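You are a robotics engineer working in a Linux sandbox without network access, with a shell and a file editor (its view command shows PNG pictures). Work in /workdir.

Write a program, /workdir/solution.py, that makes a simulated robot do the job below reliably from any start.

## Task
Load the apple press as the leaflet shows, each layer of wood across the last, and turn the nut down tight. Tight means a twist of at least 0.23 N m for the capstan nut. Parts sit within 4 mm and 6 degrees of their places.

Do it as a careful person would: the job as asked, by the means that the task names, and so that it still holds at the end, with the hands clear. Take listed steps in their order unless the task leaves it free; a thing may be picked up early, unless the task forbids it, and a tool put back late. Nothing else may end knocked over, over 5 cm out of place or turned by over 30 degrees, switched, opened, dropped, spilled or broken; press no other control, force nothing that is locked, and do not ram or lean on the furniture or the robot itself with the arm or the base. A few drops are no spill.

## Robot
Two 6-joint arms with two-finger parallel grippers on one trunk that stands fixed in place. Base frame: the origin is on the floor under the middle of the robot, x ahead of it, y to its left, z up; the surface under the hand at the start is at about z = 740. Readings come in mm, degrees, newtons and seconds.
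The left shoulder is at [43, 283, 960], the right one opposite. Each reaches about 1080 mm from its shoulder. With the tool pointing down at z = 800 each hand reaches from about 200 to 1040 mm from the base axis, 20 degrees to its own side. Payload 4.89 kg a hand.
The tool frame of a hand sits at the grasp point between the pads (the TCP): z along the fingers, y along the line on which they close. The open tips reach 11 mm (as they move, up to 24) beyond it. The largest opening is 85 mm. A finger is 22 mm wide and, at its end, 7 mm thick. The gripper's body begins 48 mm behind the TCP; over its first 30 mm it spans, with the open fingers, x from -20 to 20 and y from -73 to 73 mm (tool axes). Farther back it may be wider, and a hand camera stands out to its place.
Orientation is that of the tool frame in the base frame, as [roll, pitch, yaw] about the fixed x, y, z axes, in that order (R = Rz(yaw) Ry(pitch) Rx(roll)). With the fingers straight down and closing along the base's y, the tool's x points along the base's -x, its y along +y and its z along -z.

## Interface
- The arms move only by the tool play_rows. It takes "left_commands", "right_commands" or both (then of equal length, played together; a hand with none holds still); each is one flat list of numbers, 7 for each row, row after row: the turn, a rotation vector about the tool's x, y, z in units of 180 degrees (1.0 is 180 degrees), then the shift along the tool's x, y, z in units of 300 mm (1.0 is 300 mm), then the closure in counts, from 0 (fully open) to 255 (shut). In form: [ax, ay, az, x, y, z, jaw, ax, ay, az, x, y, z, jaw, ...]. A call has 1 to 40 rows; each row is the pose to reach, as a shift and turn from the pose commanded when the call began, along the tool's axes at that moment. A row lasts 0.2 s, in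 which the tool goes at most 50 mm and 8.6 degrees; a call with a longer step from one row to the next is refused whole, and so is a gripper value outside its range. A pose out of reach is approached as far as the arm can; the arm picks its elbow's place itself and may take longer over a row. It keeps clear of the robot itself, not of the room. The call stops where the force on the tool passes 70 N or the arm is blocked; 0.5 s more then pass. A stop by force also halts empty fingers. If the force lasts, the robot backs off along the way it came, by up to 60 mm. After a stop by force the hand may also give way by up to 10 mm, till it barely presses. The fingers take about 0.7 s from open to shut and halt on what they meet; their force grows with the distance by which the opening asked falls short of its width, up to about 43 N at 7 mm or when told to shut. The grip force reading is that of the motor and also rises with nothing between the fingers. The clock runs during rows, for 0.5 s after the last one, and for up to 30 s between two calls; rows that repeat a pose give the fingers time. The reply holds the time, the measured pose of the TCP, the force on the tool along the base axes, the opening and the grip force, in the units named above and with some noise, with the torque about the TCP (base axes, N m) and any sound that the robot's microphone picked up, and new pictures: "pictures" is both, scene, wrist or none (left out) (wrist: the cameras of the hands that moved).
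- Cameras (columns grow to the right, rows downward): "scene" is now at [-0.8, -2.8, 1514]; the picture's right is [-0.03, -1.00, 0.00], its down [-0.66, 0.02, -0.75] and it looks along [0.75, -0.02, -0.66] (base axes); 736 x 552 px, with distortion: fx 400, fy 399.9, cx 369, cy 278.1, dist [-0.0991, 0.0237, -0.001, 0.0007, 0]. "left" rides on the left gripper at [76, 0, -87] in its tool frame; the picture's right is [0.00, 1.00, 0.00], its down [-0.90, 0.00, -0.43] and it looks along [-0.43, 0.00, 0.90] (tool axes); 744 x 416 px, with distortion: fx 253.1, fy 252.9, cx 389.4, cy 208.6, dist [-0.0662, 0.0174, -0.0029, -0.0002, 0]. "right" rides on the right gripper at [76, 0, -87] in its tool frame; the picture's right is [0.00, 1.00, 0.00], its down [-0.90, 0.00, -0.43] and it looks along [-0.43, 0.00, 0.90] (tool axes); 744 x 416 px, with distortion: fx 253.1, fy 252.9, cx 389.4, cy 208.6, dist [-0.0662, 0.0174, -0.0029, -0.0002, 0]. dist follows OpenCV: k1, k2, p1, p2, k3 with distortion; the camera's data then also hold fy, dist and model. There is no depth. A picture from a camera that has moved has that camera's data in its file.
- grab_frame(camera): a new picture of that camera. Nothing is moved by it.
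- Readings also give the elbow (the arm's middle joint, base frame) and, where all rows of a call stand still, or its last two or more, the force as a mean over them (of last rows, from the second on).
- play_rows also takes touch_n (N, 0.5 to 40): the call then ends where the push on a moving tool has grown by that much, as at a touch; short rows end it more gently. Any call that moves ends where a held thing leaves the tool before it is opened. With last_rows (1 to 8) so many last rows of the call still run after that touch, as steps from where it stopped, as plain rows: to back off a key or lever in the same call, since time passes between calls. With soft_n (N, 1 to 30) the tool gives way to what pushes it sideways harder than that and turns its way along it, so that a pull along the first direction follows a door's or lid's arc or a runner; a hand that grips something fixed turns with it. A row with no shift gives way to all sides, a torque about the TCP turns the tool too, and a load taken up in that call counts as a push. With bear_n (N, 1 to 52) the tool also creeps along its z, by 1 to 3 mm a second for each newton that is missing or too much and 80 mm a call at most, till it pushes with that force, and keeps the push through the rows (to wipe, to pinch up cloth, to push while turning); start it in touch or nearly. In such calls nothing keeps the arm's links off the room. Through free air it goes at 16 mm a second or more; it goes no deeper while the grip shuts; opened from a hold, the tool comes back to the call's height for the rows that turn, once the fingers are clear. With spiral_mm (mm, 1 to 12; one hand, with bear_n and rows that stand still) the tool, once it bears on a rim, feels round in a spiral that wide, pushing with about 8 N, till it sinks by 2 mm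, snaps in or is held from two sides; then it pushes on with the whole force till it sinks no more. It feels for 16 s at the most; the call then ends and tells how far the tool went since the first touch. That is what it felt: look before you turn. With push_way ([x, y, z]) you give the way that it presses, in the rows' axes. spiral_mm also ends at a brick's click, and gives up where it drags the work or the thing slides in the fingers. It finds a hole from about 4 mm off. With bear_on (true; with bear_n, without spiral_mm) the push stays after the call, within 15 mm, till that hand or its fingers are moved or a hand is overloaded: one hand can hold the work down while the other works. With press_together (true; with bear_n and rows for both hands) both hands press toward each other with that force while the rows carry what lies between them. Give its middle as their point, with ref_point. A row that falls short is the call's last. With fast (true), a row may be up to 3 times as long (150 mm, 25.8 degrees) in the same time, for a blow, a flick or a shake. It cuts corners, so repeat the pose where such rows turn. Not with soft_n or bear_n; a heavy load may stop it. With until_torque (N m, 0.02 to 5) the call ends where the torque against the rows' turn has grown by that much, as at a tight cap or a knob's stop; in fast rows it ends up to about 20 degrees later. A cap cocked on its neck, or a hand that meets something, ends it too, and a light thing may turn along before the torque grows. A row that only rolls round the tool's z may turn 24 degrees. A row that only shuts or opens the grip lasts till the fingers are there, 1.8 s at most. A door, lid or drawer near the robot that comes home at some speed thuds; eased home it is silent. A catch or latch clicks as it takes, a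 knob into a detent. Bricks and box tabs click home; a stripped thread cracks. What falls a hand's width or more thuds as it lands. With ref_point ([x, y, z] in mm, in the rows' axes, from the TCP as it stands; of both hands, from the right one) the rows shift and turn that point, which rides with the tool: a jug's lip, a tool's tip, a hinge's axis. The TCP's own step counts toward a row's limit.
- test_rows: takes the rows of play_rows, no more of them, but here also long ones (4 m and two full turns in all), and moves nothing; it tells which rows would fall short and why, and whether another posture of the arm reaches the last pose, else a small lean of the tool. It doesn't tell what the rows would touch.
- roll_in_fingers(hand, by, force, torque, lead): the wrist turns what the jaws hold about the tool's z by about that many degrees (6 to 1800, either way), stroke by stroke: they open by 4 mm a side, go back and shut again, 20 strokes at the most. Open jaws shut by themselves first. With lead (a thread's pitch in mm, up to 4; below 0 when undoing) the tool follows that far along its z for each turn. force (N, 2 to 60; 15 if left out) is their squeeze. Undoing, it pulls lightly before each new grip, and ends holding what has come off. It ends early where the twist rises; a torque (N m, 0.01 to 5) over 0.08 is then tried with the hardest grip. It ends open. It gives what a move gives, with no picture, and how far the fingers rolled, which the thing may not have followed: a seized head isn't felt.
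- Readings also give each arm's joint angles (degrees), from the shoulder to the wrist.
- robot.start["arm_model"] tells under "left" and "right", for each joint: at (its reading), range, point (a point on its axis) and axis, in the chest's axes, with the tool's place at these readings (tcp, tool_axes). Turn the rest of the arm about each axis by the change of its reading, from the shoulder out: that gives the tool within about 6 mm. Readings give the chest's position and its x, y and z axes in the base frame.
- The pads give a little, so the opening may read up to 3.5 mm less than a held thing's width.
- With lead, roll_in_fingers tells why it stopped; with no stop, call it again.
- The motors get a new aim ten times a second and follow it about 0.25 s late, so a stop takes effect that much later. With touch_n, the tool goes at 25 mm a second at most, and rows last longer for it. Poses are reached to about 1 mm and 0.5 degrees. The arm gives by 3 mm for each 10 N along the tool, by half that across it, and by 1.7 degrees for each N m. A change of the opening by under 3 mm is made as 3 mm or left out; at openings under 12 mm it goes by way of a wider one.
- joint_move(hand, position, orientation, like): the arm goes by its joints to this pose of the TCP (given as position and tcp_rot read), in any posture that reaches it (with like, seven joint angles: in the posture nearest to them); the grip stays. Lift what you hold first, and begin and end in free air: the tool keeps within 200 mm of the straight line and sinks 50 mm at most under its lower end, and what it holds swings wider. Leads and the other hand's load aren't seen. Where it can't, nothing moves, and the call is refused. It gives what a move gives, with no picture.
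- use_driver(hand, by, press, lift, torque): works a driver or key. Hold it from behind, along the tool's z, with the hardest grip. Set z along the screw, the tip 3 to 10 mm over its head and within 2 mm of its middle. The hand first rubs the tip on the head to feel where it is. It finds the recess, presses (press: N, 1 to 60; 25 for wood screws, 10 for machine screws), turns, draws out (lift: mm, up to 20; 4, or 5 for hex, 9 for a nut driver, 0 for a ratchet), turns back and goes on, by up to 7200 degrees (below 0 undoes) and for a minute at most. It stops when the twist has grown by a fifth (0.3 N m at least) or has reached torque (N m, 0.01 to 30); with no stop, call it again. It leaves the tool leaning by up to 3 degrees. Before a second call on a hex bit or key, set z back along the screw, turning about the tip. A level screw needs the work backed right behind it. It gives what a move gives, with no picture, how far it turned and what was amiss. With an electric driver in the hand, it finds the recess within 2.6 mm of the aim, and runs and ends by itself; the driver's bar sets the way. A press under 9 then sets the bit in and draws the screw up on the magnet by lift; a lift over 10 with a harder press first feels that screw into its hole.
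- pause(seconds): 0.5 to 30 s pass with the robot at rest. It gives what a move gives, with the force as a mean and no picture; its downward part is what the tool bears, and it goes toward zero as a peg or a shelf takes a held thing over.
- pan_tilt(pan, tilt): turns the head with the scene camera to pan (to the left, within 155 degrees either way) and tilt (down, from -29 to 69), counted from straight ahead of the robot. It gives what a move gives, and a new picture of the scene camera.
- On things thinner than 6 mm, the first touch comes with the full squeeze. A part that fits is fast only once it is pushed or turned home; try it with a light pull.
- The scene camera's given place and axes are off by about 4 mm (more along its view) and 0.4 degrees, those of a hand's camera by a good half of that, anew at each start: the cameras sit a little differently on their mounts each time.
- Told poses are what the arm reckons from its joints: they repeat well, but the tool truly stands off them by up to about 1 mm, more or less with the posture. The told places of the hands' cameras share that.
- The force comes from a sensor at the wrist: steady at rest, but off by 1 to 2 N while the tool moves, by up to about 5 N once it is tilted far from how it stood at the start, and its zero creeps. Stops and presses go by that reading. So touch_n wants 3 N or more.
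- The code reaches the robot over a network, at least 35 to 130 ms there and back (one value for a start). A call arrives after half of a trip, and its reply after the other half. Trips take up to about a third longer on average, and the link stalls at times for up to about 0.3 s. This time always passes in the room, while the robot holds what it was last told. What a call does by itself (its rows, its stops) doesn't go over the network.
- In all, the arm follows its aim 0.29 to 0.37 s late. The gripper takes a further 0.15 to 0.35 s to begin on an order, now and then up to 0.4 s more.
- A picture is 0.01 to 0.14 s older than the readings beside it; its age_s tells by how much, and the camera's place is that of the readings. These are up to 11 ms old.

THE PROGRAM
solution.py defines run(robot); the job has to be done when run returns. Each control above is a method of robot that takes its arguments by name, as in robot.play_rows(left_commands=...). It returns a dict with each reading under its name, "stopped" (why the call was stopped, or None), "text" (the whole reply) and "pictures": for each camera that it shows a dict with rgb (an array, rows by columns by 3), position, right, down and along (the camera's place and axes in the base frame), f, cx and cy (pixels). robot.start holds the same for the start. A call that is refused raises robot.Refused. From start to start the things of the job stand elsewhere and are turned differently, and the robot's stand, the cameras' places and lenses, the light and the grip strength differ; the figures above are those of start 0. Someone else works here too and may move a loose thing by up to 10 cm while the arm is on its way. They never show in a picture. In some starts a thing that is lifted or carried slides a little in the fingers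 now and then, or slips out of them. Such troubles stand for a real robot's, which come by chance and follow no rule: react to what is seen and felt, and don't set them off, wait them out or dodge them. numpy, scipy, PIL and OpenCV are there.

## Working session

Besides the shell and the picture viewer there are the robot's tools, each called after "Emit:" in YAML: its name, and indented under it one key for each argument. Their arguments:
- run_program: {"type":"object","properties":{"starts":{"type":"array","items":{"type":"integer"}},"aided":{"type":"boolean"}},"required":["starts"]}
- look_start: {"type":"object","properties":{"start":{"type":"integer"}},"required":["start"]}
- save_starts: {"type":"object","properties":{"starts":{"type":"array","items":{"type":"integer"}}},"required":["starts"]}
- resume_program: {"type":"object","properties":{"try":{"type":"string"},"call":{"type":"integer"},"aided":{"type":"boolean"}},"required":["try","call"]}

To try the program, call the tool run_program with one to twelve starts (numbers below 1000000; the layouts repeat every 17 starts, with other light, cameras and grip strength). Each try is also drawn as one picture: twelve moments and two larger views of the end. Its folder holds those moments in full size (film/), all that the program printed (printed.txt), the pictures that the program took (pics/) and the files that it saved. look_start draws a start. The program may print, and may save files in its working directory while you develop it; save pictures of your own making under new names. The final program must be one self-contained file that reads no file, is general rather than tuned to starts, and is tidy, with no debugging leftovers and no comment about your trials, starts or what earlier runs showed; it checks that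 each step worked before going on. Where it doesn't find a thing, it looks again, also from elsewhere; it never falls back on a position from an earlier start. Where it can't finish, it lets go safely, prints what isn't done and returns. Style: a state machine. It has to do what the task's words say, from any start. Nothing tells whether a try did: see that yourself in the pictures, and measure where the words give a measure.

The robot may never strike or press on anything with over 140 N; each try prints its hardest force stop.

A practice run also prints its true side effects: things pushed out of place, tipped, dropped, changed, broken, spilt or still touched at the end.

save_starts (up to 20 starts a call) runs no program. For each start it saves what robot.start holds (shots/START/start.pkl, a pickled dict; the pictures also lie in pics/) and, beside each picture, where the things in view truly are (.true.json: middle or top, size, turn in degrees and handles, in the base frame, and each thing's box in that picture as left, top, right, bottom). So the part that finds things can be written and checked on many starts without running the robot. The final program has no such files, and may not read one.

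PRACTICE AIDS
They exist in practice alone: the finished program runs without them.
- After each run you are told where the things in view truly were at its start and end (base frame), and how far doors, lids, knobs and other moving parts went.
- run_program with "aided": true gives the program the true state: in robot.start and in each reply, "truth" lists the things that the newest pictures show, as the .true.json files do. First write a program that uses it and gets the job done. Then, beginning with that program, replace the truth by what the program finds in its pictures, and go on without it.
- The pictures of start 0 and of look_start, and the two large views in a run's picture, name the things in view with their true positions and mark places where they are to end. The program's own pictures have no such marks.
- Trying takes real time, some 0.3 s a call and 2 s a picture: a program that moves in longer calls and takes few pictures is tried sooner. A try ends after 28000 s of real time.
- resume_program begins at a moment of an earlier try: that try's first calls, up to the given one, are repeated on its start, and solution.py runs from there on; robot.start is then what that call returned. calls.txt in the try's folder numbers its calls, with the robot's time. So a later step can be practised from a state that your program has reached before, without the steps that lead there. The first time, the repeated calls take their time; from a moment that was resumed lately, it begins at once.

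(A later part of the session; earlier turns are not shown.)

```bash
cd /workdir && n=$(grep -n "not seen in the fingers" runs/026_start60/log.txt | head -1 | cut -d: -f1); sed -n "$((n-36)),$((n+95))p" runs/026_start60/log.txt | grep -v "follow_press\|have \(slate\|rails\|leaflet\|cloth\|spout\|pan\|cage\|half\)\|fit\[refit\] \(nut\|beam\|cage\|half\)\|mounts\|grab" | cut -c1-190 | awk '!/measure_load/ || ++n%5==1'
```

```text
== CHOOSE at call 154
   plan block right cost 6.0 place 5 grip at [-32.0, 0.0, 35.0] lean 12 askew 0 open 38
   cpu 9 s
== APPROACH at call 154
  #155 t355 play 9  r [810.9, -310.5, 867.7] [-179.2, 12.3, -179.7] w85.1 F[0.5, -0.1, 1.2] T[0.01, 0.08, 0.01]
    fit[measure] block n1 m0.84 moved [-0.1, 0.6, 0.2] [859.7, -308.7, 750.4] yaw 0.1 tilt 0.9 | ERR [-0.3, 1.5, 0.4] dyaw 0.1 true tilt 0
    fit[measure] block n1 m0.83 moved [0.1, 0.3, 0.0] [859.8, -308.4, 750.0] yaw 0.2 tilt 0.0 | ERR [-0.2, 1.6, 0.0] dyaw 0.2 true tilt 0
    fit[refit] block n1 m0.84 moved [-0.0, 0.6, 0.1] [859.8, -308.6, 750.3] yaw 0.2 tilt 0.9 | ERR [-0.3, 1.5, 0.3] dyaw 0.2 true tilt 0
    fit[refit] block n1 m0.79 moved [-0.3, 0.8, -0.3] [911.6, -374.5, 750.8] yaw 156.6 tilt 0.7 | ERR [-0.5, 1.5, 0.8] dyaw 0.6 true tilt 0
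    fit[refit] washer n1 m0.69 moved [-0.9, 0.0, -0.1] [745.9, -486.4, 750.0] yaw 0.0 tilt 1.5 | ERR [-1.2, 0.6, 0.5] dyaw 0.0 true tilt 0
    fit[measure] block n4 m0.79 moved [-0.0, 0.2, 0.0] [859.8, -309.1, 750.2] yaw -0.0 tilt 1.4 | ERR [-0.3, 1.1, 0.2] dyaw -0.0 true tilt 0
    fit[measure] block n4 m0.77 moved [-0.1, 0.4, 0.1] [859.7, -308.8, 750.1] yaw 0.0 tilt 0.1 | ERR [-0.3, 1.2, 0.1] dyaw 0.0 true tilt 0
== GRASP at call 156
  #157 t357 play 2  r [819.8, -310.6, 828.5] [180.0, 12.1, -179.9] w38.1 F[0.1, 0.1, 1.2] T[-0.02, 0.05, -0.01]
  #158 t358 play 3  r [819.8, -310.7, 828.5] [180.0, 12.1, -179.9] w38.1 F[0.25, 0.01, 1.15] T[0.0, 0.05, 0.0]
  #159 t361 play 9 {'touch_n': 5.0} r [828.9, -311.3, 784.8] [180.0, 12.1, -179.9] w38.1 F[0.1, -0.4, 1.0] T[0.06, 0.03, 0.03]
  #160 t363 play 3  r [828.8, -311.2, 784.9] [180.0, 12.1, 179.6] w22.1 F[0.17, -0.13, 1.37] T[0.04, 0.02, 0.02]
  #161 t365 play 7 {'touch_n': 15} r [828.7, -311.2, 819.8] [180.0, 12.1, 179.6] w22.1 F[0.3, -0.4, -0.2] T[0.04, 0.02, -0.01]
== CARRY at call 161
  #162 t370 play 20  r [654.2, -145.0, 1002.9] [-179.8, 12.1, 78.1] w22.1 F[0.9, 0.0, 0.1] T[0.01, 0.1, -0.02]
    fit[measure_load] block n1 m0.22 moved [-1.9, 0.3, 0.2] [644.4, -173.8, 968.4] yaw -104.7 tilt 0.6 | ERR [-9.5, -26.8, 2.4] dyaw -2.7 true tilt 1
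    fit[measure_load] block n1 m0.21 moved [-0.4, 0.5, -1.7] [639.8, -172.5, 967.2] yaw -105.9 tilt 15.0 | ERR [-11.4, -25.9, 0.8] dyaw -3.9 true tilt 1
    fit[measure_load] block n1 m0.29 moved [-0.4, -0.2, 5.6] [658.0, -176.9, 977.3] yaw -101.1 tilt 31.3 | ERR [-1.6, -28.6, 9.7] dyaw 0.9 true tilt 1
** SETBACK the block is not seen in the fingers
== RECOVER at call 163
  #164 t371 play 3  r [654.1, -144.8, 1002.9] [-179.9, 12.1, 78.1] w22.1 F[0.74, -0.15, 0.2] T[0.07, 0.09, -0.02]
== CARRY at call 164
  #165 t372 play 2  r [654.4, -143.6, 1002.7] [-179.9, 12.1, 78.1] w22.1 F[0.5, -0.5, 0.2] T[0.1, 0.05, -0.01]
    fit[measure_load] block n1 m0.39 moved [-0.5, -0.9, 6.2] [649.3, -175.0, 974.4] yaw -102.1 tilt 9.5 | ERR [-6.1, -27.9, 8.2] dyaw -0.1 true tilt 1
    fit[measure_load] block n1 m0.25 moved [2.3, -1.6, 4.7] [636.6, -172.7, 976.1] yaw -100.5 tilt 32.4 | ERR [-11.5, -26.9, 8.4] dyaw 1.5 true tilt 1
** SETBACK the block is not seen in the fingers
== RECOVER at call 166
  #167 t374 play 3  r [654.4, -143.6, 1002.7] [-179.9, 12.1, 78.1] w22.1 F[0.5, -0.43, 0.41] T[0.08, 0.03, -0.01]
== SET_ASIDE at call 167
  #168 t380 play 22  r [698.4, -8.0, 1010.1] [-179.9, 12.3, -123.8] w22.1 F[0.3, 0.1, 0.0] T[-0.04, 0.01, 0.01]
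  #169 t384 play 16  r [714.0, 46.8, 837.2] [179.7, 12.1, -60.7] w22.1 F[0.0, 1.2, 0.4] T[-0.19, -0.02, 0.02]
  #170 t388 play 31 {'touch_n': 5.0} r [714.5, 46.9, 790.2] [179.7, 12.1, -60.7] w22.1 F[-0.2, 1.0, 1.7] T[-0.18, -0.05, 0.02] !! stopped in row 21 (right hand): the force on the tool change
  #171 t390 play 3  r [714.5, 46.8, 790.2] [179.7, 12.1, -60.7] w26.9 F[0.06, 0.94, 1.02] T[-0.16, -0.04, 0.01]
  #172 t392 play 7  r [718.1, 41.2, 821.5] [179.7, 12.1, -60.7] w26.9 F[0.1, 0.8, 0.0] T[-0.12, 0.0, 0.01]
  #173 t394 play 6  r [717.3, 41.2, 890.6] [179.7, 12.1, -60.7] w26.9 F[0.2, 1.1, -0.3] T[-0.14, 0.01, 0.02]
== SEARCH at call 173
  #174 t396 play 5  r [704.5, 38.5, 1001.9] [-179.7, 0.0, -80.0] w85.1 F[0.0, 0.1, 0.4] T[0.0, -0.02, 0.0]
  #176 t400 play 17  r [402.4, -562.8, 1149.5] [-180.0, -0.1, -179.8] w85.1 F[0.2, 1.1, -0.2] T[-0.16, 0.03, -0.01]
  #177 t404 play 14  l [679.1, 108.4, 1002.6] [179.9, -0.1, 120.1] w85.1 F[-0.3, 0.2, 0.5] T[-0.01, -0.03, 0.0]
  #179 t407 play 12  l [724.6, 99.8, 1002.4] [-179.8, 0.0, 39.8] w85.1 F[0.6, -0.6, 0.4] T[0.1, 0.1, 0.0]
  #181 t412 play 19  l [398.9, 560.3, 1147.5] [-179.7, 0.2, -179.9] w85.1 F[-0.4, -0.7, 0.8] T[0.13, -0.04, 0.0]
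  #182 t415 play 14  r [704.5, -115.1, 996.5] [179.9, -12.0, -120.0] w85.1 F[0.3, -0.1, 0.5] T[0.03, 0.01, 0.0]
    fit[refit] block n2 m0.78 moved [0.3, -1.5, -1.0] [912.1, -377.1, 750.1] yaw 156.4 tilt 1.7 | ERR [0.1, -0.8, 0.1] dyaw 0.4 true tilt 0
    fit[refit] washer n1 m0.29 moved [-0.3, 0.1, -1.0] [746.7, -486.7, 749.1] yaw 0.3 tilt 7.2 | ERR [-0.6, 0.7, -0.4] dyaw 0.0 true tilt 0
    fit[refit] block n3 m0.51 moved [0.6, 0.7, 0.8] [698.1, 77.7, 750.8] yaw 119.1 tilt 2.4 | ERR [-15.4, 28.7, 0.8] dyaw 0.1 true tilt 0
   have bag m0.00 [690.3, -131.2, 779.5] yaw -71.4 tilt 0.1 | ERR [0.3, 3.8, 0.0] dyaw 0.0 true tilt 0
   have bag m0.00 [691.6, -130.6, 812.5] yaw -71.8 tilt 0.2 | ERR [-0.5, 1.5, -0.0] dyaw 0.0 true tilt 0
   have nut m0.70 [679.7, -349.6, 751.3] yaw 89.8 tilt 1.0 | ERR [-0.4, 0.6, 1.3] dyaw -0.2 true tilt 0
   have beam m0.78 [757.8, -339.0, 750.2] yaw 106.2 tilt 0.7 | ERR [-0.3, 0.0, 0.2] dyaw 0.2 true tilt 0
   have block m0.79 [912.1, -377.1, 750.1] yaw 156.4 tilt 1.7 | ERR [0.1, -0.8, 0.1] dyaw 0.4 true tilt 0
   have block m0.81 [712.6, 50.3, 750.6] yaw 119.1 tilt 0.5 | ERR [-0.4, 1.3, 0.6] dyaw 0.1 true tilt 0
   have washer m0.67 [773.4, -114.1, 760.0] yaw -0.7 tilt 14.5 | ERR [26.7, 373.7, 10.4] dyaw 0.0 true tilt 0
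   cpu 5 s
== CHOOSE at call 183
** SETBACK no way is found to take the washer
== RECOVER at call 183
== SURVEY at call 183
  #184 t427 play 14  r [400.8, -561.9, 1149.2] [180.0, 0.0, -180.0] w85.1 F[0.5, 0.8, 0.1] T[-0.11, 0.06, -0.01]
  #185 t428 play 2  r [401.9, -562.3, 1150.2] [179.9, 0.1, 179.9] w85.1 F[0.6, 0.8, 0.3] T[-0.12, 0.08, -0.01]
  #186 t429 play 2  l [399.7, 560.4, 1149.6] [179.8, 0.0, -179.9] w85.1 F[0.1, -0.6, 1.0] T[0.11, 0.0, -0.02]
  #187 t430 pan_  {'pan': 0, 'tilt': 42}
  #188 t433 play 7  l [448.7, 369.3, 1055.7] [179.9, -0.1, -140.2] w85.1 F[-0.4, 0.0, 1.2] T[0.03, -0.04, -0.01]
  #190 t435 play 8  l [450.6, 90.1, 1055.1] [179.9, -0.2, -139.7] w85.1 F[0.0, 0.1, 0.7] T[-0.01, 0.01, 0.0]
  #192 t437 play 5  l [609.9, 89.5, 1056.4] [-179.8, 0.1, -140.2] w85.1 F[-0.6, -0.7, 0.9] T[0.12, -0.07, -0.01]
  #194 t442 play 20  l [669.4, 19.9, 1054.9] [-179.9, -0.1, 70.1] w85.1 F[0.1, 0.0, 0.9] T[0.0, 0.03, -0.02]
  #196 t447 play 22  l [730.2, 89.7, 1055.2] [-170.7, 10.8, -139.0] w85.1 F[-0.2, 0.0, 0.4] T[0.02, -0.03, -0.02]
  #198 t450 play 8  l [730.5, 370.2, 1054.1] [-170.6, 10.7, -139.1] w85.1 F[0.0, -0.7, 0.5] T[0.12, -0.01, 0.01]
  #200 t451 play 4  l [610.0, 369.9, 1055.4] [179.8, 0.0, -140.0] w85.1 F[0.6, -0.6, 1.4] T[0.1, 0.08, -0.01]
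  #202 t454 play 8  l [400.3, 560.6, 1150.8] [179.8, -0.2, -180.0] w85.1 F[0.3, -0.8, 0.8] T[0.12, 0.05, -0.01]
  #203 t456 play 7  r [450.4, -372.2, 1053.7] [180.0, -0.1, 140.0] w85.1 F[0.4, -0.1, 0.1] T[0.01, 0.03, 0.01]
  #205 t458 play 8  r [450.9, -92.8, 1053.6] [-179.9, 0.0, 140.1] w85.1 F[0.5, 0.2, 0.6] T[-0.04, 0.05, -0.01]
  #207 t460 play 5  r [611.8, -93.1, 1055.4] [-179.8, 0.1, 140.1] w85.1 F[0.1, 0.4, 0.2] T[-0.06, -0.01, 0.0]
```

```bash
cd /workdir && wc -l src/*.py && cat dev/mode.txt && ls runs | tail -15
```

```text
   95 src/10_head.py
  256 src/20_shapes.py
  226 src/30_vision.py
  188 src/40_search.py
  148 src/50_arm.py
  312 src/60_plan.py
  749 src/70_job.py
 1974 total
none
023_start45
023_start50
024_start45
025_start51
025_start52
025_start53
025_start54
025_start55
025_start56
026_start57
026_start58
026_start59
026_start60
026_start61
026_start62
```

```bash
cd /workdir && sed -n 1,520p src/70_job.py
```

```text
# ---------------------------------------------------------------------------------------------
# The job
# ---------------------------------------------------------------------------------------------

SEARCH_ORDER = (CAGE, BAG, NUT, BOARD, BEAM, BLOCK, WASHER)
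SWEEP = ((520, 430, 0), (520, 150, 0), (680, 150, 0), (740, 80, -150), (800, 150, 0), (800, 430, 0),
         (680, 430, 0))
BEAM_FROM_SPOUT = 135.0
NUT_SEAT, NUT_ON_TIP, THREAD_PITCH = 181.0, 193.0, 2.0
SEATED, TIGHT = 0.13, 0.32
MOST_ATTEMPTS, MOST_STROKES = 20, 45
AWKWARD = 35.0
OVERTURNED = {NUT: NUT.rests[2], BOARD: shift(z=10) @ turn(Y, 180)}  # poses that look much alike

# Misfits: across, in height, in turn and in tilt.
WELL_PLACED, PASSABLY_PLACED = np.array([(2, 4, 3, 4), (3.5, 5, 5, 6)])
ARRIVED = {BAG: (4, 8, 1, 14), WASHER: (3, 14, 1, 15)}


@dataclass(eq=False)
class Place:
    """Where a part belongs: about the spindle, with x along the beam and z from the table."""
    layer: int
    shape: Shape
    pose: np.ndarray


PLACES = [
    Place(1, BAG, shift(z=40)),
    Place(2, BAG, shift(z=73)),
    Place(3, CAGE, shift(z=40)),
    Place(4, BOARD, shift(0, 0.5, 106)),
    Place(4, BOARD, shift(0, -0.5, 106) @ turn(Z, 180)),
    Place(5, BLOCK, shift(30, 0, 132) @ turn(Z, 90)),
    Place(5, BLOCK, shift(-30, 0, 132) @ turn(Z, 90)),
    Place(6, BEAM, shift(z=154)),
    Place(7, WASHER, shift(z=174)),
    Place(8, NUT, shift(z=NUT_ON_TIP))]


class State(Enum):
    SURVEY = auto()
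    CHOOSE = auto()
    APPROACH = auto()
    GRASP = auto()
    CARRY = auto()
    LOWER = auto()
    RELEASE = auto()
    CHECK = auto()
    CENTRE = auto()
    FREE = auto()
    SET_ASIDE = auto()
    SCREW = auto()
    TIGHTEN = auto()
    INSPECT = auto()
    RECOVER = auto()
    SEARCH = auto()
    FINISH = auto()
    DONE = auto()


def misfit(thing, pose):
    """How far a thing is from a pose: across, in height, in turn and in tilt."""
    local = inverse(pose) @ thing.pose
    offset = carry(local, thing.shape.middle[None])[0] - thing.shape.middle
    twist = wrapped(yaw_of(local), thing.shape.period) if thing.shape in (BOARD, BLOCK, BEAM) else 0
    return np.array([math.hypot(*offset[:2]), abs(offset[2]), abs(twist), tilt_of(local)])


class Scene:
    """What is known of the table: the press, the parts in their places, loose parts, the rest."""

    def __init__(self):
        self.pan = self.spout = None
        self.stack, self.loose, self.fixtures = {}, [], []

    @property
    def things(self):
        press = [self.pan, self.spout] if self.pan else []
        return [*press, *self.stack.values(), *self.loose, *self.fixtures]

    @property
    def frame(self):
        """The frame of PLACES."""
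        return shift(*self.pan.pose[:3, 3]) @ turn(Z, yaw_of(self.spout.pose) + BEAM_FROM_SPOUT)

    @property
    def open_places(self):
        """The empty places of the lowest layer that has any."""
        empty = [place for place in PLACES if place not in self.stack]
        return [place for place in empty if place.layer == empty[0].layer]

    @property
    def strays(self):
        """The loose parts on the press, the uppermost first."""
        return sorted((thing for thing in self.loose if self.in_press(thing.middle)),
                      key=lambda thing: -thing.middle[2])

    def missing(self, shape):
        return (sum(place.shape is shape and place not in self.stack for place in PLACES)
                - sum(thing.shape is shape for thing in self.loose))

    def in_press(self, point):
        return self.pan is not None and math.dist(point[:2], self.pan.middle[:2]) < 110

    def lies_at(self, thing, place, slack):
        """Whether the thing is at the place; slack runs from 0, for well, to 1, for passably."""
        off = misfit(thing, self.frame @ place.pose)
        if place.shape is NUT:
            off[1] = span(thing.pose[2, 3] - self.pan.pose[2, 3], NUT_SEAT, NUT_ON_TIP)
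        slack = np.clip(slack, {BEAM: 0.5, WASHER: 1, NUT: 1}.get(place.shape, 0), 1)
        return all(off < (1 - slack) * WELL_PLACED + slack * PASSABLY_PLACED)

    def admit(self, slack):
        """Count a loose part that lies at an open place as stacked. True if there was one."""
        for place, thing in itertools.product(self.open_places, self.loose):
            if thing.shape is place.shape and self.lies_at(thing, place, slack):
                self.loose.remove(thing)
                self.stack[place] = thing
                print(f'The {thing.shape.name} is in its place.')
                return True
        return False

    def in_sight(self, thing, views):
        """Whether the views show enough of the thing's outline to judge it by."""
        return any(len(trace.points) > 0.6 * len(outline(thing, trace.view.pose[:3, 3])[0])
                   for trace in traces_of(thing, best_views(thing, views, 3), self.things, 1))

    def refit(self, thing, views, spread):
        return fit(thing, best_views(thing, views, 3), self.things, spread)

    def has_gone(self, thing, views):
        return self.in_sight(thing, views) and self.refit(thing, views, CLOSE).match < ABSENT

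    def review_stack(self, views):
        """Count a part that has left its place, and all over it, as loose. True if none has."""
        for place, thing in self.stack.items():
            if self.in_sight(thing, views):
                seen = self.refit(thing, views, CLOSE)
                unmoved = all(misfit(seen, thing.pose) < (1.5, 3, 2, 3))
                if seen.match < ABSENT or not (unmoved or self.lies_at(seen, place, slack=1)):
                    self.loose += [self.stack.pop(other) for other in list(self.stack)
                                   if other is place or other.layer > place.layer]
                    return False
        return True

    def follow_press(self, views, hidden_by=()):
        """Measure the pan again, and make the views agree on it. False if it is not there."""
        fits = {view: fit(self.pan, [view], [*self.things, *hidden_by], SLIDING)
                for view in best_views(self.pan, views, 3)}
        moves = {view: (pan.middle - self.pan.middle) * (1, 1, 0)
                 for view, pan in fits.items() if pan.match > 0.42}
        if 2 * len(moves) < max(len(fits), 1):
            return False
        mean = sum(moves.values()) / len(moves)
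        self.move_press(shift(*mean))
        for view, move in moves.items():
            view.drift += mean - move
        return True

    def move_press(self, motion):
        for thing in [self.pan, self.spout, *self.stack.values(), *self.strays]:
            thing.pose = motion @ thing.pose

    def find_press(self, views):
        pan = find_pan(views)
        spout = find_spout(pan, views)
        if self.pan is None:
            self.pan, self.spout = pan, spout
        elif abs(yaw_of(spout.pose @ inverse(self.spout.pose))) > 3:
            self.move_press(spout.pose @ inverse(self.spout.pose))
        else:
            self.move_press(shift(*(spout.pose - self.spout.pose)[:2, 3]))

    def find_parts(self, views, spot=None):
        """Measure the loose parts that the views show, and search for those that are missing.

        If the views are of one spot, a part elsewhere is given up only when it has plainly gone.
        """
        covered = self.strays[1:]
        for thing in list(self.loose):
            near = spot is None or math.dist(thing.middle[:2], spot[:2]) < 60
            due = near and thing not in covered
            if due or self.in_sight(thing, views):
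                self.loose.remove(thing)
                seen = judged(self.refit(thing, views, LYING), self.things)
                if is_real(seen):
                    self.loose.append(seen)
                elif not due and seen.match >= ABSENT:
                    self.loose.append(thing)
        plan = Plan(views, *(AREA if spot is None else (spot[:2] - 220, spot[:2] + 220)))
        tops = sorted(thing.points[:, 2].max() for thing in self.stack.values())[-1:]
        for shape in SEARCH_ORDER:
            rests = [(shift(z=TABLE + 5), LYING)]
            rests += [(raised(rest, TABLE + 5), TUMBLED) for rest in shape.rests[1:]]
            rests += [(shift(z=z), TUMBLED) for z in (TABLE + 18, TABLE + 42, *tops)]
            if self.missing(shape) > 0:
                self.loose += plan.find(shape, self.missing(shape), self.things, rests)

    def measure(self, thing, views, spread):
        """The thing as the views show it; level on the table or a slate if that fits as well."""
        others = [other for other in self.things if other is not thing]
        seen = fit(thing, views, others, spread)
        if thing.shape in OVERTURNED:
            overturned = Thing(thing.shape, thing.pose @ OVERTURNED[thing.shape])
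            overturned = fit(overturned, views, others, (3, 3, 3, 4, 4, 6))
            depth = max(TABLE - overturned.points[:, 2].min(),
                        -clearance(overturned.points, others, 0).min())
            seen = overturned if overturned.merit > seen.merit + 0.03 and depth < 4 else seen
        base = min((TABLE, TABLE + SLATE.height), key=lambda z: abs(z - seen.pose[2, 3]))
        if tilt_of(seen.pose) > 3.5 or abs(base - seen.pose[2, 3]) > 2.5:
            return seen
        level = Thing(thing.shape, shift(*seen.pose[:2, 3], base) @ turn(Z, yaw_of(seen.pose)))
        level = fit(level, views, others, LEVEL)
        return level if level.match > seen.match - 0.04 else seen

    def find_fixtures(self, overview, views):
        self.fixtures = []
        self.fixtures += Plan(views, *AREA).find(SLATE, 2, self.things)
        self.fixtures += find_rails(self.fixtures, views, self.things)
        self.fixtures += find_leaflet(overview, views, self.things)
        self.fixtures += find_cloth([overview, *views], self.things)


class Job:
    """Each state is the method of its name, which returns the next state."""

    def __init__(self, robot):
        self.robot, self.scene = robot, Scene()
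        self.arms = [Arm(robot, 'left'), Arm(robot, 'right')]
        self.transfer = self.push = self.place = self.load = self.suspect = None
        self.state, self.shunned = State.SURVEY, []
        self.attempts = self.retries = self.sweeps = self.strokes = self.most_stacked = 0
        self.tight = False

    def run(self):
        while self.state is not State.DONE:
            try:
                self.state = getattr(self, self.state.name.lower())()
            except Setback as setback:
                print(f'{self.state.name.lower()}: {setback}')
                self.attempts += 1
                self.state = State.RECOVER if self.attempts < MOST_ATTEMPTS + 4 else State.FINISH

    # Moving and looking

    def travel(self, arm, goal, opening=OPEN):
        """Take an arm to the goal through free air, with the other arm out of the way."""
        if arm is not self.arm:
            self.travel(self.arm, self.arm.home)
            self.arm = arm
        things, opening = self.scene.things, 0 if self.load else opening
        cramped = opening > arm.opening and gaps_along(
            arm, [arm.pose], hand_points(round(opening)), things).min() < 8
        if not cramped:
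            arm.opening = opening
        route = plan_route(arm, goal, things, self.load)
        if not route and not self.load:
            arm.play(plan_route(arm, arm.home, things) or [])
            route = plan_route(arm, goal, things)
        if not route:
            raise Setback(f'no free way for the {arm.side} arm')
        arm.play(route)
        if cramped:
            arm.grip(opening)

    def look_at(self, point, distance, count=1, arms=None, earlier=()):
        views = []
        for _ in range(count):
            arm, pose = plan_lookout(arms or self.arms, point, distance, self.scene.things,
                                     [*earlier, *views])
            self.travel(arm, pose)
            views.append(arm.look())
        return views

    def sweep(self):
        """Views of the whole table from both hands; each sweep looks from other places."""
        back, inward, yaw = 70 * (self.sweeps % 3), 60 * (self.sweeps % 2), 40 * (self.sweeps % 3)
        self.sweeps += 1
        views = []
        for arm in self.arms:
            for x, y, spin in SWEEP:
                lean = turn(Y, -14 if x > 750 else 0) @ turn(Z, arm.sign * (yaw + spin))
                pose = shift(x - back, arm.sign * (y - inward), TABLE + 315) @ lean @ DOWN
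                if np.isfinite(arm.strain(pose)):
                    self.travel(arm, pose)
                    views.append(arm.look())
        return views

    def lift(self, height):
        if height > 1 and self.arm.feel(raised(self.arm.pose, height), touch=15):
            raise Setback(f'the {self.load.shape.name} is caught')

    def lift_clear(self):
        """Lift the held part off the table, or off the spindle."""
        level = OVER_SPINDLE + 8 if self.scene.in_press(self.held.middle) else TABLE + 45
        self.lift(level - self.held.points[:, 2].min())

    def let_go(self):
        self.load = None
        self.arm.grip(self.arm.width + 5)
        self.arm.move(backed(self.arm.pose, WITHDRAW), step=6)
        self.rise()

    def rise(self):
        """Lift the empty hand, as far as it reaches, until its fingers are over the parts."""
        arm = self.arm
        level = OVER_SPINDLE + 8 if self.scene.in_press(arm.pose[:3, 3]) else OVER_PARTS
        height = level - carry(arm.pose, hand_points(round(arm.width)))[:, 2].min()
        way = glide(arm.pose, raised(arm.pose, height), 15) if height > 1 else []
        way = list(itertools.takewhile(lambda pose: arm.posture(pose)[0] < FULL_STRETCH, way))
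        arm.play(way + way[-1:])

    # The held part

    @property
    def held(self):
        return Thing(self.load.shape, self.arm.pose @ self.load.pose)

    def measure_load(self, view):
        """See where the held part sits: as it was, slid down between the pads, shifted or swung."""
        tool, askew, best = self.arm.pose, self.transfer.grip.askew, None
        pads, level = shift(*tool[:3, 3] + 12 * tool[:3, 2]), unit(np.cross(tool[:3, 1], Z))
        pads[:3, :3] = np.c_[level, tool[:3, 1], np.cross(level, tool[:3, 1])]
        for spread, gain in (((0.7, 0.7, 0.7, 1.5 + askew, 3, 2), 0),
                             ((0.5, 0.7, 6, 2 + askew, 10, 2), 0.04),
                             ((8, 2, 8, 4 + askew, 12, 5), 0.1)):
            seen = fit(self.held, [view], self.scene.things, spread, pads, tries=3000)
            best = seen if best is None or seen.match > max(best.match, 4 * gain) + gain else best
        for swing in (-8, 8, -16, 16, -24, 24, -32, 32) if best.match < 0.5 else ():
            pose = nudged(self.held.pose, np.r_[0, 0, 0, swing * level], pads[:3, 3])
            seen = fit(Thing(best.shape, pose), [view], self.scene.things, (2, 2, 4, 3, 5, 3), pads)
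            best = seen if seen.match > max(best.match + 0.05, 0.5) else best
        if best.match < ABSENT:
            raise Setback(f'the {best.shape.name} is not seen in the fingers')
        self.load = Thing(best.shape, inverse(tool) @ best.pose)
        return best

    def aim(self):
        """The tool pose that puts the held part on its target, as level as there is room for."""
        load, grip = self.load, self.transfer.grip
        target = shift(*self.scene.pan.pose[:3, 3]) @ self.transfer.target
        planned = target @ grip.pose @ load.pose
        if load.shape is BAG:
            wanted, coming = (Thing(BAG, pose).points[:, 2].min() for pose in (target, planned))
            return raised(target @ grip.pose, max(wanted - coming, 0))
        if load.shape is WASHER:
            target = target @ turn(Z, yaw_of(inverse(target) @ planned))
        slant = turn_vector(inverse(target) @ planned) * (1, 1, 0)
        firm = load.shape is not CAGE or np.linalg.norm(slant) < 7 + grip.askew
        for share in (0, 0.5):
            tool = target @ turn(slant, share) @ inverse(load.pose)
            cost = placing_cost(self.arm, raised(tool, 3), grip.width, self.scene.things)
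            if firm and np.isfinite(cost):
                return tool
        raise Setback(f'the {load.shape.name} has slid too far in the fingers')

    def hover(self):
        """The pose over the spindle from which the held part is let down."""
        tool = self.aim()
        lowest = carry(tool, self.load.points)[:, 2].min()
        poses = [raised(tool, OVER_SPINDLE + gap - lowest) for gap in (28, 20, 14, 9, 5)]
        return next((pose for pose in poses if self.arm.strain(pose) < 5), poses[-1])

    # States: finding the parts

    def survey(self):
        """Look over the whole table, and correct the hand cameras by the pan."""
        for arm in self.arms[::-1]:
            self.travel(arm, arm.home)
        overview = View(self.robot.pan_tilt(pan=0, tilt=42)['pictures']['scene'], np.zeros(9))
        views = self.sweep()
        if not self.scene.pan:
            pan = find_pan(views)
            for arm, spread in zip(self.arms, (STANDING, FIXED)):
                own = [view for view in views if view.error is arm.error]
                calibrate(arm.error, own, pan, spread)
        self.scene.find_press(views)
        self.scene.review_stack(views)
        self.scene.find_parts(views)
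        self.scene.find_fixtures(overview, views)
        return self.all_found()

    def search(self):
        """Look afresh at the press and round the spot where something was amiss."""
        scene, spot, self.suspect = self.scene, np.r_[self.suspect[:2], TABLE + 30], None
        views = self.look_at(spot, 340, count=3)
        if not scene.in_press(spot):
            views += self.look_at(scene.pan.middle, 260)
        if not scene.follow_press(views):
            scene.find_press(views)
        scene.find_parts(views, spot)
        if not scene.review_stack(views):
            scene.find_parts(views, scene.pan.middle)
        return self.all_found()

    def all_found(self):
        for shape in SEARCH_ORDER:
            if self.scene.missing(shape) > 0:
                raise Setback(f'a {shape.name} is not found')
        return State.CHOOSE

    def choose(self):
        """Count what lies in its place, then decide what to move next."""
        scene = self.scene
        slack = 1 if len(scene.strays) > 1 else (self.attempts - 1) / 5
        while scene.admit(slack):
            if len(scene.stack) > self.most_stacked:
                self.most_stacked, self.attempts, self.shunned = len(scene.stack), 0, []
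        places, self.attempts = scene.open_places, self.attempts + 1
        if not places:
            return State.SCREW
        if self.attempts > MOST_ATTEMPTS:
            return State.FINISH
        parts = scene.strays or [part for part in scene.loose if part.shape is places[0].shape]
        if len(scene.strays) > 1 or parts[0].shape is not places[0].shape or parts[0].toppled:
            self.transfer, self.place = self.plan_aside(parts[0]), None
        elif self.plan_centring(parts[0], places[0]):
            return State.CENTRE
        else:
            self.plan_placing(parts, places)
        return self.make_room(self.transfer.thing if self.transfer else parts[0])

    def make_room(self, part):
        """Go on with the planned transfer, or first free the part or take a neighbour away."""
        scene = self.scene
        if not scene.strays and self.is_hemmed_in():
            self.push = plan_push(self.arms, freeing_pushes(part, scene.things), scene.things)
            if self.push:
                return State.FREE
        for other in scene.loose:
            if not self.transfer and other is not part and other.distance(part.points).min() < 25:
                self.transfer, self.place = self.plan_aside(other), None
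        if not self.transfer:
            raise Setback(f'no way is found to take the {part.shape.name}')
        return State.APPROACH

    def is_hemmed_in(self):
        """Whether the planned grip is too tight a fit; each failed attempt lowers the bar."""
        plan = self.transfer
        return not plan or (picking_cost(plan.arm, plan.thing, plan.grip, self.scene.things)
                            > max(26 - 2 * self.attempts, 12))

    def plan_centring(self, part, place):
        """Plan a push for a bag that lies off the middle of its place. True if there is one."""
        scene, self.push, self.place = self.scene, None, place
        near = all(misfit(part, scene.frame @ place.pose) < (18, 4, 1, 5))
        if part.shape is BAG and near and self.attempts % 7:
            self.push = plan_push(self.arms, centring_pushes(part, scene.pan.middle), scene.things)
        return self.push is not None

    def plan_aside(self, part):
        things = self.scene.things
        spots = resting_places(part.shape, [thing for thing in things if thing is not part])
        return plan_transfer(self.arms, part, spots, TABLE + 60, things, self.shunned)

    def plan_placing(self, parts, places):
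        """Plan a transfer into the press or, if none is good, to a spot that is handier."""
        scene = self.scene
        targets = [lookalikes(place.shape, scene.frame @ place.pose) for place in places]
        plans = {(i, j): plan_transfer(self.arms, part, targets[j], OVER_SPINDLE + 10,
                                       scene.things, self.shunned)
                 for i, part in enumerate(parts) for j in range(len(places))}
        costs = {pair: min(plan.cost, AWKWARD) if plan else AWKWARD for pair, plan in plans.items()}
        with_twin = {(i, j): 1.01 * costs[i, j] + costs.get((1 - i, 1 - j), 0) for i, j in costs}
        i, j = min(with_twin, key=with_twin.get)
        self.transfer, self.place = plans[i, j], places[j]
        detour = costs[i, j] >= AWKWARD and self.plan_aside(parts[i])
        if detour and (not self.transfer or detour.cost + 10 < self.transfer.cost):
            self.transfer, self.place = detour, None
        elif self.transfer:
            self.transfer.target = shift(*-scene.pan.pose[:3, 3]) @ self.transfer.target

    # States: moving a part

    def approach(self):
        """Come to the part and see that it and its neighbours still lie as they did."""
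        arm, thing, grip = self.transfer.arm, self.transfer.thing, self.transfer.grip
        scene, self.suspect = self.scene, thing.middle
        self.shunned.append(grip)
        hover = backed(thing.pose @ grip.pose, STANDOFF)
        if np.isfinite(arm.strain(hover)) and crowding(arm, [hover], OPEN, scene.things) < 1:
            self.travel(arm, hover)
            views = [arm.look()]
        else:
            views = self.look_at(thing.middle, 220, arms=[arm])
        seen = scene.measure(thing, views, (2.5, 2.5, 1.5, 2, 2, 3))
        others = [other for other in scene.things if other is not thing]
        drift = math.dist(seen.middle, thing.middle)
        if judged(seen, others).match < thing.shape.least - 0.06 or drift > 4:
            raise Setback(f'the {thing.shape.name} is not where it was')
        for other in scene.loose if self.attempts < 3 else ():
            if apart(other.pose, thing.pose) < 260 and scene.has_gone(other, views):
                self.suspect = other.middle
                raise Setback(f'a {other.shape.name} is not where it was')
        if drift < 1.5:
            seen = scene.measure(thing, thing.views + views, (2, 2, 2, 3, 3, 2))
        overturned = tilt_of(inverse(thing.pose) @ seen.pose) > 90
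        thing.pose, thing.views = seen.pose, seen.views
        if overturned or not np.isfinite(picking_cost(arm, thing, grip, scene.things)):
            return State.CHOOSE
        return State.GRASP

    def grasp(self):
        arm, thing, grip = self.transfer.arm, self.transfer.thing, self.transfer.grip
        tool = thing.pose @ grip.pose
        self.travel(arm, backed(tool, 45), grip.opening)
        arm.grip(grip.opening)
        if arm.feel(tool) and apart(arm.pose, tool) > 2.5:
            raise Setback(f'the fingers met something on the way to the {thing.shape.name}')
        if thing.shape is WASHER:
            self.feel_for_ground(tool, grip)
        arm.grip(0)
        if abs(arm.width - grip.width) > 3.5 + grip.askew / 4:
            raise Setback(f'the {thing.shape.name} is not between the fingers')
        self.scene.loose.remove(thing)
        self.load, self.retries = Thing(thing.shape, inverse(arm.pose) @ thing.pose), 0
        self.lift_clear()
        return State.CARRY if self.place else State.SET_ASIDE
```

```bash
cd /workdir && sed -n 520,760p src/70_job.py
```

```text
        return State.CARRY if self.place else State.SET_ASIDE

    def feel_for_ground(self, tool, grip):
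        """Bring the fingers to where, once shut, they just clear what a thin part lies on."""
        growth = fingertip(grip.width) - fingertip(grip.opening)
        self.arm.feel(backed(tool, -growth - 3.5), step=1, touch=4)
        self.arm.move(backed(self.arm.pose, growth + 1))

    def carry(self):
        """Bring the part over the spindle, and see it and the pan in one picture."""
        arm, hover = self.arm, self.hover()
        if math.dist(arm.pose[:2, 3], hover[:2, 3]) > 40:
            self.travel(arm, shift(*(self.load.shape.radius + 30) * arm.homeward(hover)) @ hover)
            self.measure_load(arm.look())
        hover = self.hover()
        arm.move(raised(arm.pose, max(hover[2, 3] - arm.pose[2, 3], 0)))
        if arm.feel(hover):
            raise Setback(f'the {self.load.shape.name} met something over the press')
        view = arm.look()
        if not self.scene.follow_press([view], [self.measure_load(view)]):
            raise Setback('the pan is not where it was')
        return State.LOWER

    def lower(self):
        """Let the part down by touch, and set it right if it did not arrive as it should."""
        arm, shape = self.arm, self.load.shape
        for _ in range(4):
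            tool = self.aim()
            part = tool @ self.load.pose
            outside = shift(*1.5 * (shape is BOARD) * part[:3, 1]) @ tool
            height, tip = arm.pose[2, 3] - tool[2, 3], OVER_SPINDLE - part[2, 3]
            arm.move(raised(outside, height), step=5)
            stages = [(outside, tip + 2, 5), (outside, tip - 8, 2), (outside, 6, 5), (tool, -3, 2)]
            for way, level, step in stages:
                if -4 < level < height - 1 and arm.feel(raised(way, level), step):
                    break
            limits = ARRIVED.get(shape, (1.6, 3, 2.5, 5))
            if (all(misfit(self.held, part) < np.minimum(limits, (4, 1.5, 3, 15)))
                    or all(misfit(self.measure_load(arm.look()), part) < limits)):
                return State.RELEASE
            self.lift(5)
        raise Setback(f'the {shape.name} does not go down')

    def release(self):
        self.scene.loose.append(self.held)
        self.suspect = self.held.middle
        self.let_go()
        return State.CHECK

    def check(self):
        """See where the part came to lie, and that those under it have stayed in their places."""
        scene, thing, views = self.scene, self.scene.strays[0], []
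        thing.pose = shift(*thing.pose[:2, 3], (scene.frame @ self.place.pose)[2, 3]) \
            @ turn(Z, yaw_of(thing.pose))
        for spread in ((3, 3, 0.5, 1, 1, 3), (5, 5, 3, 4, 4, 6)):
            views += self.look_at(scene.pan.middle + 60 * Z, 230, arms=[self.arm], earlier=views)
            if not scene.follow_press(views):
                raise Setback('the pan is not where it was')
            seen = scene.measure(thing, views, spread)
            plain = thing.shape is BAG or scene.lies_at(seen, self.place, slack=0)
            if plain and seen.match > 0.45:
                break
        thing.pose, thing.views = seen.pose, views
        if seen.match < 0.4:
            raise Setback(f'the {thing.shape.name} is not seen at its place')
        if not scene.review_stack(views):
            raise Setback('a part has left its place')
        return State.CHOOSE

    def push_part(self):
        """Carry out the planned push, unless the fingers do not get down behind the part."""
        arm, part, start, end = self.push.arm, self.push.thing, self.push.start, self.push.end
        way, self.suspect = unit((end - start)[:3, 3]), part.middle
        self.travel(arm, raised(start, PUSH_HOVER), 0)
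        arm.grip(0)
        if not arm.feel(start) or apart(arm.pose, start) < 2.5:
            arm.feel(end, step=2, touch=12)
            part.pose = shift(*max(apart(arm.pose, start) - PUSH_RUN_UP, 0) * way) @ part.pose
            arm.move(shift(*-6 * way) @ arm.pose, step=5)
        self.rise()

    def centre(self):
        """Push a bag to the middle of the press."""
        self.push_part()
        return State.CHECK

    def free(self):
        """Push a hemmed-in part out into the open, and look for it afresh."""
        part = self.push.thing
        self.suspect = part.middle
        if self.scene.has_gone(part, self.look_at(part.middle, 220, arms=[self.push.arm])):
            raise Setback(f'the {part.shape.name} is not where it was')
        self.push_part()
        self.suspect = part.middle
        return State.SEARCH

    def set_aside(self):
        """Put the held part down on a free patch, by touch, and look for it afresh."""
        arm, load, things = self.arm, self.load, self.scene.things
        spots, height = resting_places(load.shape, things), max(load.shape.radius, 50)
        tools = [spot @ self.transfer.grip.release @ inverse(load.pose) for spot in spots]
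        spots.append(self.transfer.thing.pose)
        tools.append(spots[-1] @ inverse(load.pose))
        costs = [arm.strain(tool) + arm.strain(raised(tool, height)) + AWKWARD * (tool is tools[-1])
                 + placing_cost(arm, raised(tool, 3), arm.width, things) for tool in tools]
        best = next((k for k in np.argsort(costs)[:6] if np.isfinite(costs[k])
                     and plan_route(arm, raised(tools[k], height), things, load)), -1)
        self.travel(arm, raised(tools[best], height))
        self.put_down()
        self.scene.loose.append(Thing(load.shape, spots[best]))
        self.suspect = spots[best][:3, 3]
        return State.SEARCH

    def put_down(self):
        """Lower the held part straight down until it meets something, and let it go."""
        self.arm.feel(raised(self.arm.pose, TABLE + 20 - self.arm.pose[2, 3]), step=2.5)
        self.let_go()

    # States: the nut

    @property
    def nut(self):
        return self.scene.stack[PLACES[-1]]

    def measure_nut(self, views):
        """See how high the nut stands, and how far it has lagged behind the fingers."""
        scene, nut = self.scene, self.nut
        scene.follow_press(views)
        others = [thing for thing in scene.things if thing is not nut]
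        seen = max((fit(Thing(NUT, nut.pose @ turn(Z, lag)), views, others, (0.5, 0.5, 2, 1, 1, 5))
                    for lag in range(0, 70, 14)), key=lambda seen: seen.match)
        if seen.match < 0.4:
            raise Setback('the nut is not seen on the spindle')
        nut.pose = shift(*scene.pan.pose[:2, 3], seen.pose[2, 3]) @ turn(Z, yaw_of(seen.pose))

    def grip_nut(self, wanted):
        """Take the nut for a stroke of up to the wanted angle. Gives the angle that is free."""
        scene, nut, self.suspect = self.scene, self.nut, self.nut.middle
        arm, grip, _ = plan_stroke(self.arms, nut, scene.things, wanted)
        self.travel(arm, backed(nut.pose @ grip.pose, WITHDRAW + 4), grip.opening)
        self.measure_nut([arm.look()])
        _, grip, angle = plan_stroke([arm], nut, scene.things, wanted)
        tool = nut.pose @ grip.pose
        self.travel(arm, backed(tool, WITHDRAW), grip.opening)
        if arm.feel(tool) and apart(arm.pose, tool) > 2.5:
            raise Setback('the fingers met something on the way to the nut')
        arm.idle_torque = arm.torque_about(scene.pan.middle)
        arm.grip(0)
        if abs(arm.width - grip.width) > 3.5:
            raise Setback('the nut is not between the fingers')
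        return angle

    def turn_nut(self, angle, press=0.0, rests=0, **options):
        """Turn the gripped nut clockwise about the spindle, following the thread down."""
        arm, start = self.arm, self.arm.pose
        steps = np.linspace(0, angle, math.ceil(angle / 7.5) + 1)[1:].tolist() + [angle] * rests
        helix = [np.r_[0, 0, -press - THREAD_PITCH * step / 360, 0, 0, -step] for step in steps]
        poses = [nudged(start, step, self.scene.pan.middle) for step in helix]
        stopped = arm.play(poses, **options)
        sunk = THREAD_PITCH * angle / 360 * (not stopped)
        self.nut.pose = raised(self.nut.pose, -sunk) @ turn(Z, yaw_of(arm.pose @ inverse(start)))
        return stopped

    def screw(self):
        """One stroke of the nut on its way down."""
        self.strokes += 1
        if self.strokes > MOST_STROKES:
            return State.FINISH
        angle = self.grip_nut(335)
        height = self.nut.pose[2, 3] - self.scene.pan.pose[2, 3]
        stopped = self.turn_nut(angle, press=1.2 * (height > NUT_ON_TIP - 3), until_torque=SEATED)
        self.let_go()
        return State.TIGHTEN if stopped and height < NUT_SEAT + 5 else State.SCREW

    def tighten(self):
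        """Turn on in small steps until the twist that remains at rest is high enough."""
        free_angle = self.grip_nut(120)
        for _ in range(int(free_angle / 2.5)):
            self.turn_nut(2.5, rests=5)
            twist = self.arm.torque_about(self.scene.pan.middle) - self.arm.idle_torque
            if twist >= TIGHT:
                self.tight = True
                print(f'The nut is tight, at {twist:.2f} N m.')
                break
        self.let_go()
        return State.INSPECT if self.tight else State.SCREW

    def inspect(self):
        """See that the parts have stayed in their places under the nut."""
        views = self.look_at(self.scene.pan.middle + 60 * Z, 230, arms=[self.arm])
        self.measure_nut(views)
        self.scene.review_stack(views)
        return State.FINISH

    # States: setbacks and the end

    def recover(self):
        """Come clear after a setback: try again with what is still held, or look what happened."""
        arm = self.arm
        if self.load:
            arm.grip(0)
        if self.load and arm.width > 4:
            self.lift_clear()
            self.retries += 1
            again = self.place and self.retries < 2 and self.attempts < MOST_ATTEMPTS
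            return State.CARRY if again else State.SET_ASIDE
        if self.load:
            self.suspect, self.load = self.held.middle, None
        if arm.width < OPEN - 5:
            self.let_go()
        if self.tight or self.attempts > MOST_ATTEMPTS:
            return State.FINISH
        return State.SURVEY if self.suspect is None else State.SEARCH

    def finish(self):
        with suppress(Setback):
            if self.load:
                self.put_down()
        for arm in (self.arm, *self.arms):
            with suppress(Setback):
                self.travel(arm, arm.home)
        undone = [f'placing a {place.shape.name}' for place in PLACES
                  if place not in self.scene.stack]
        undone += [] if self.tight else ['tightening the nut']
        print(f'Not done: {", ".join(undone)}.' if undone else 'The press is loaded and tight.')
        return State.DONE


def run(robot):
    Job(robot).run()
```

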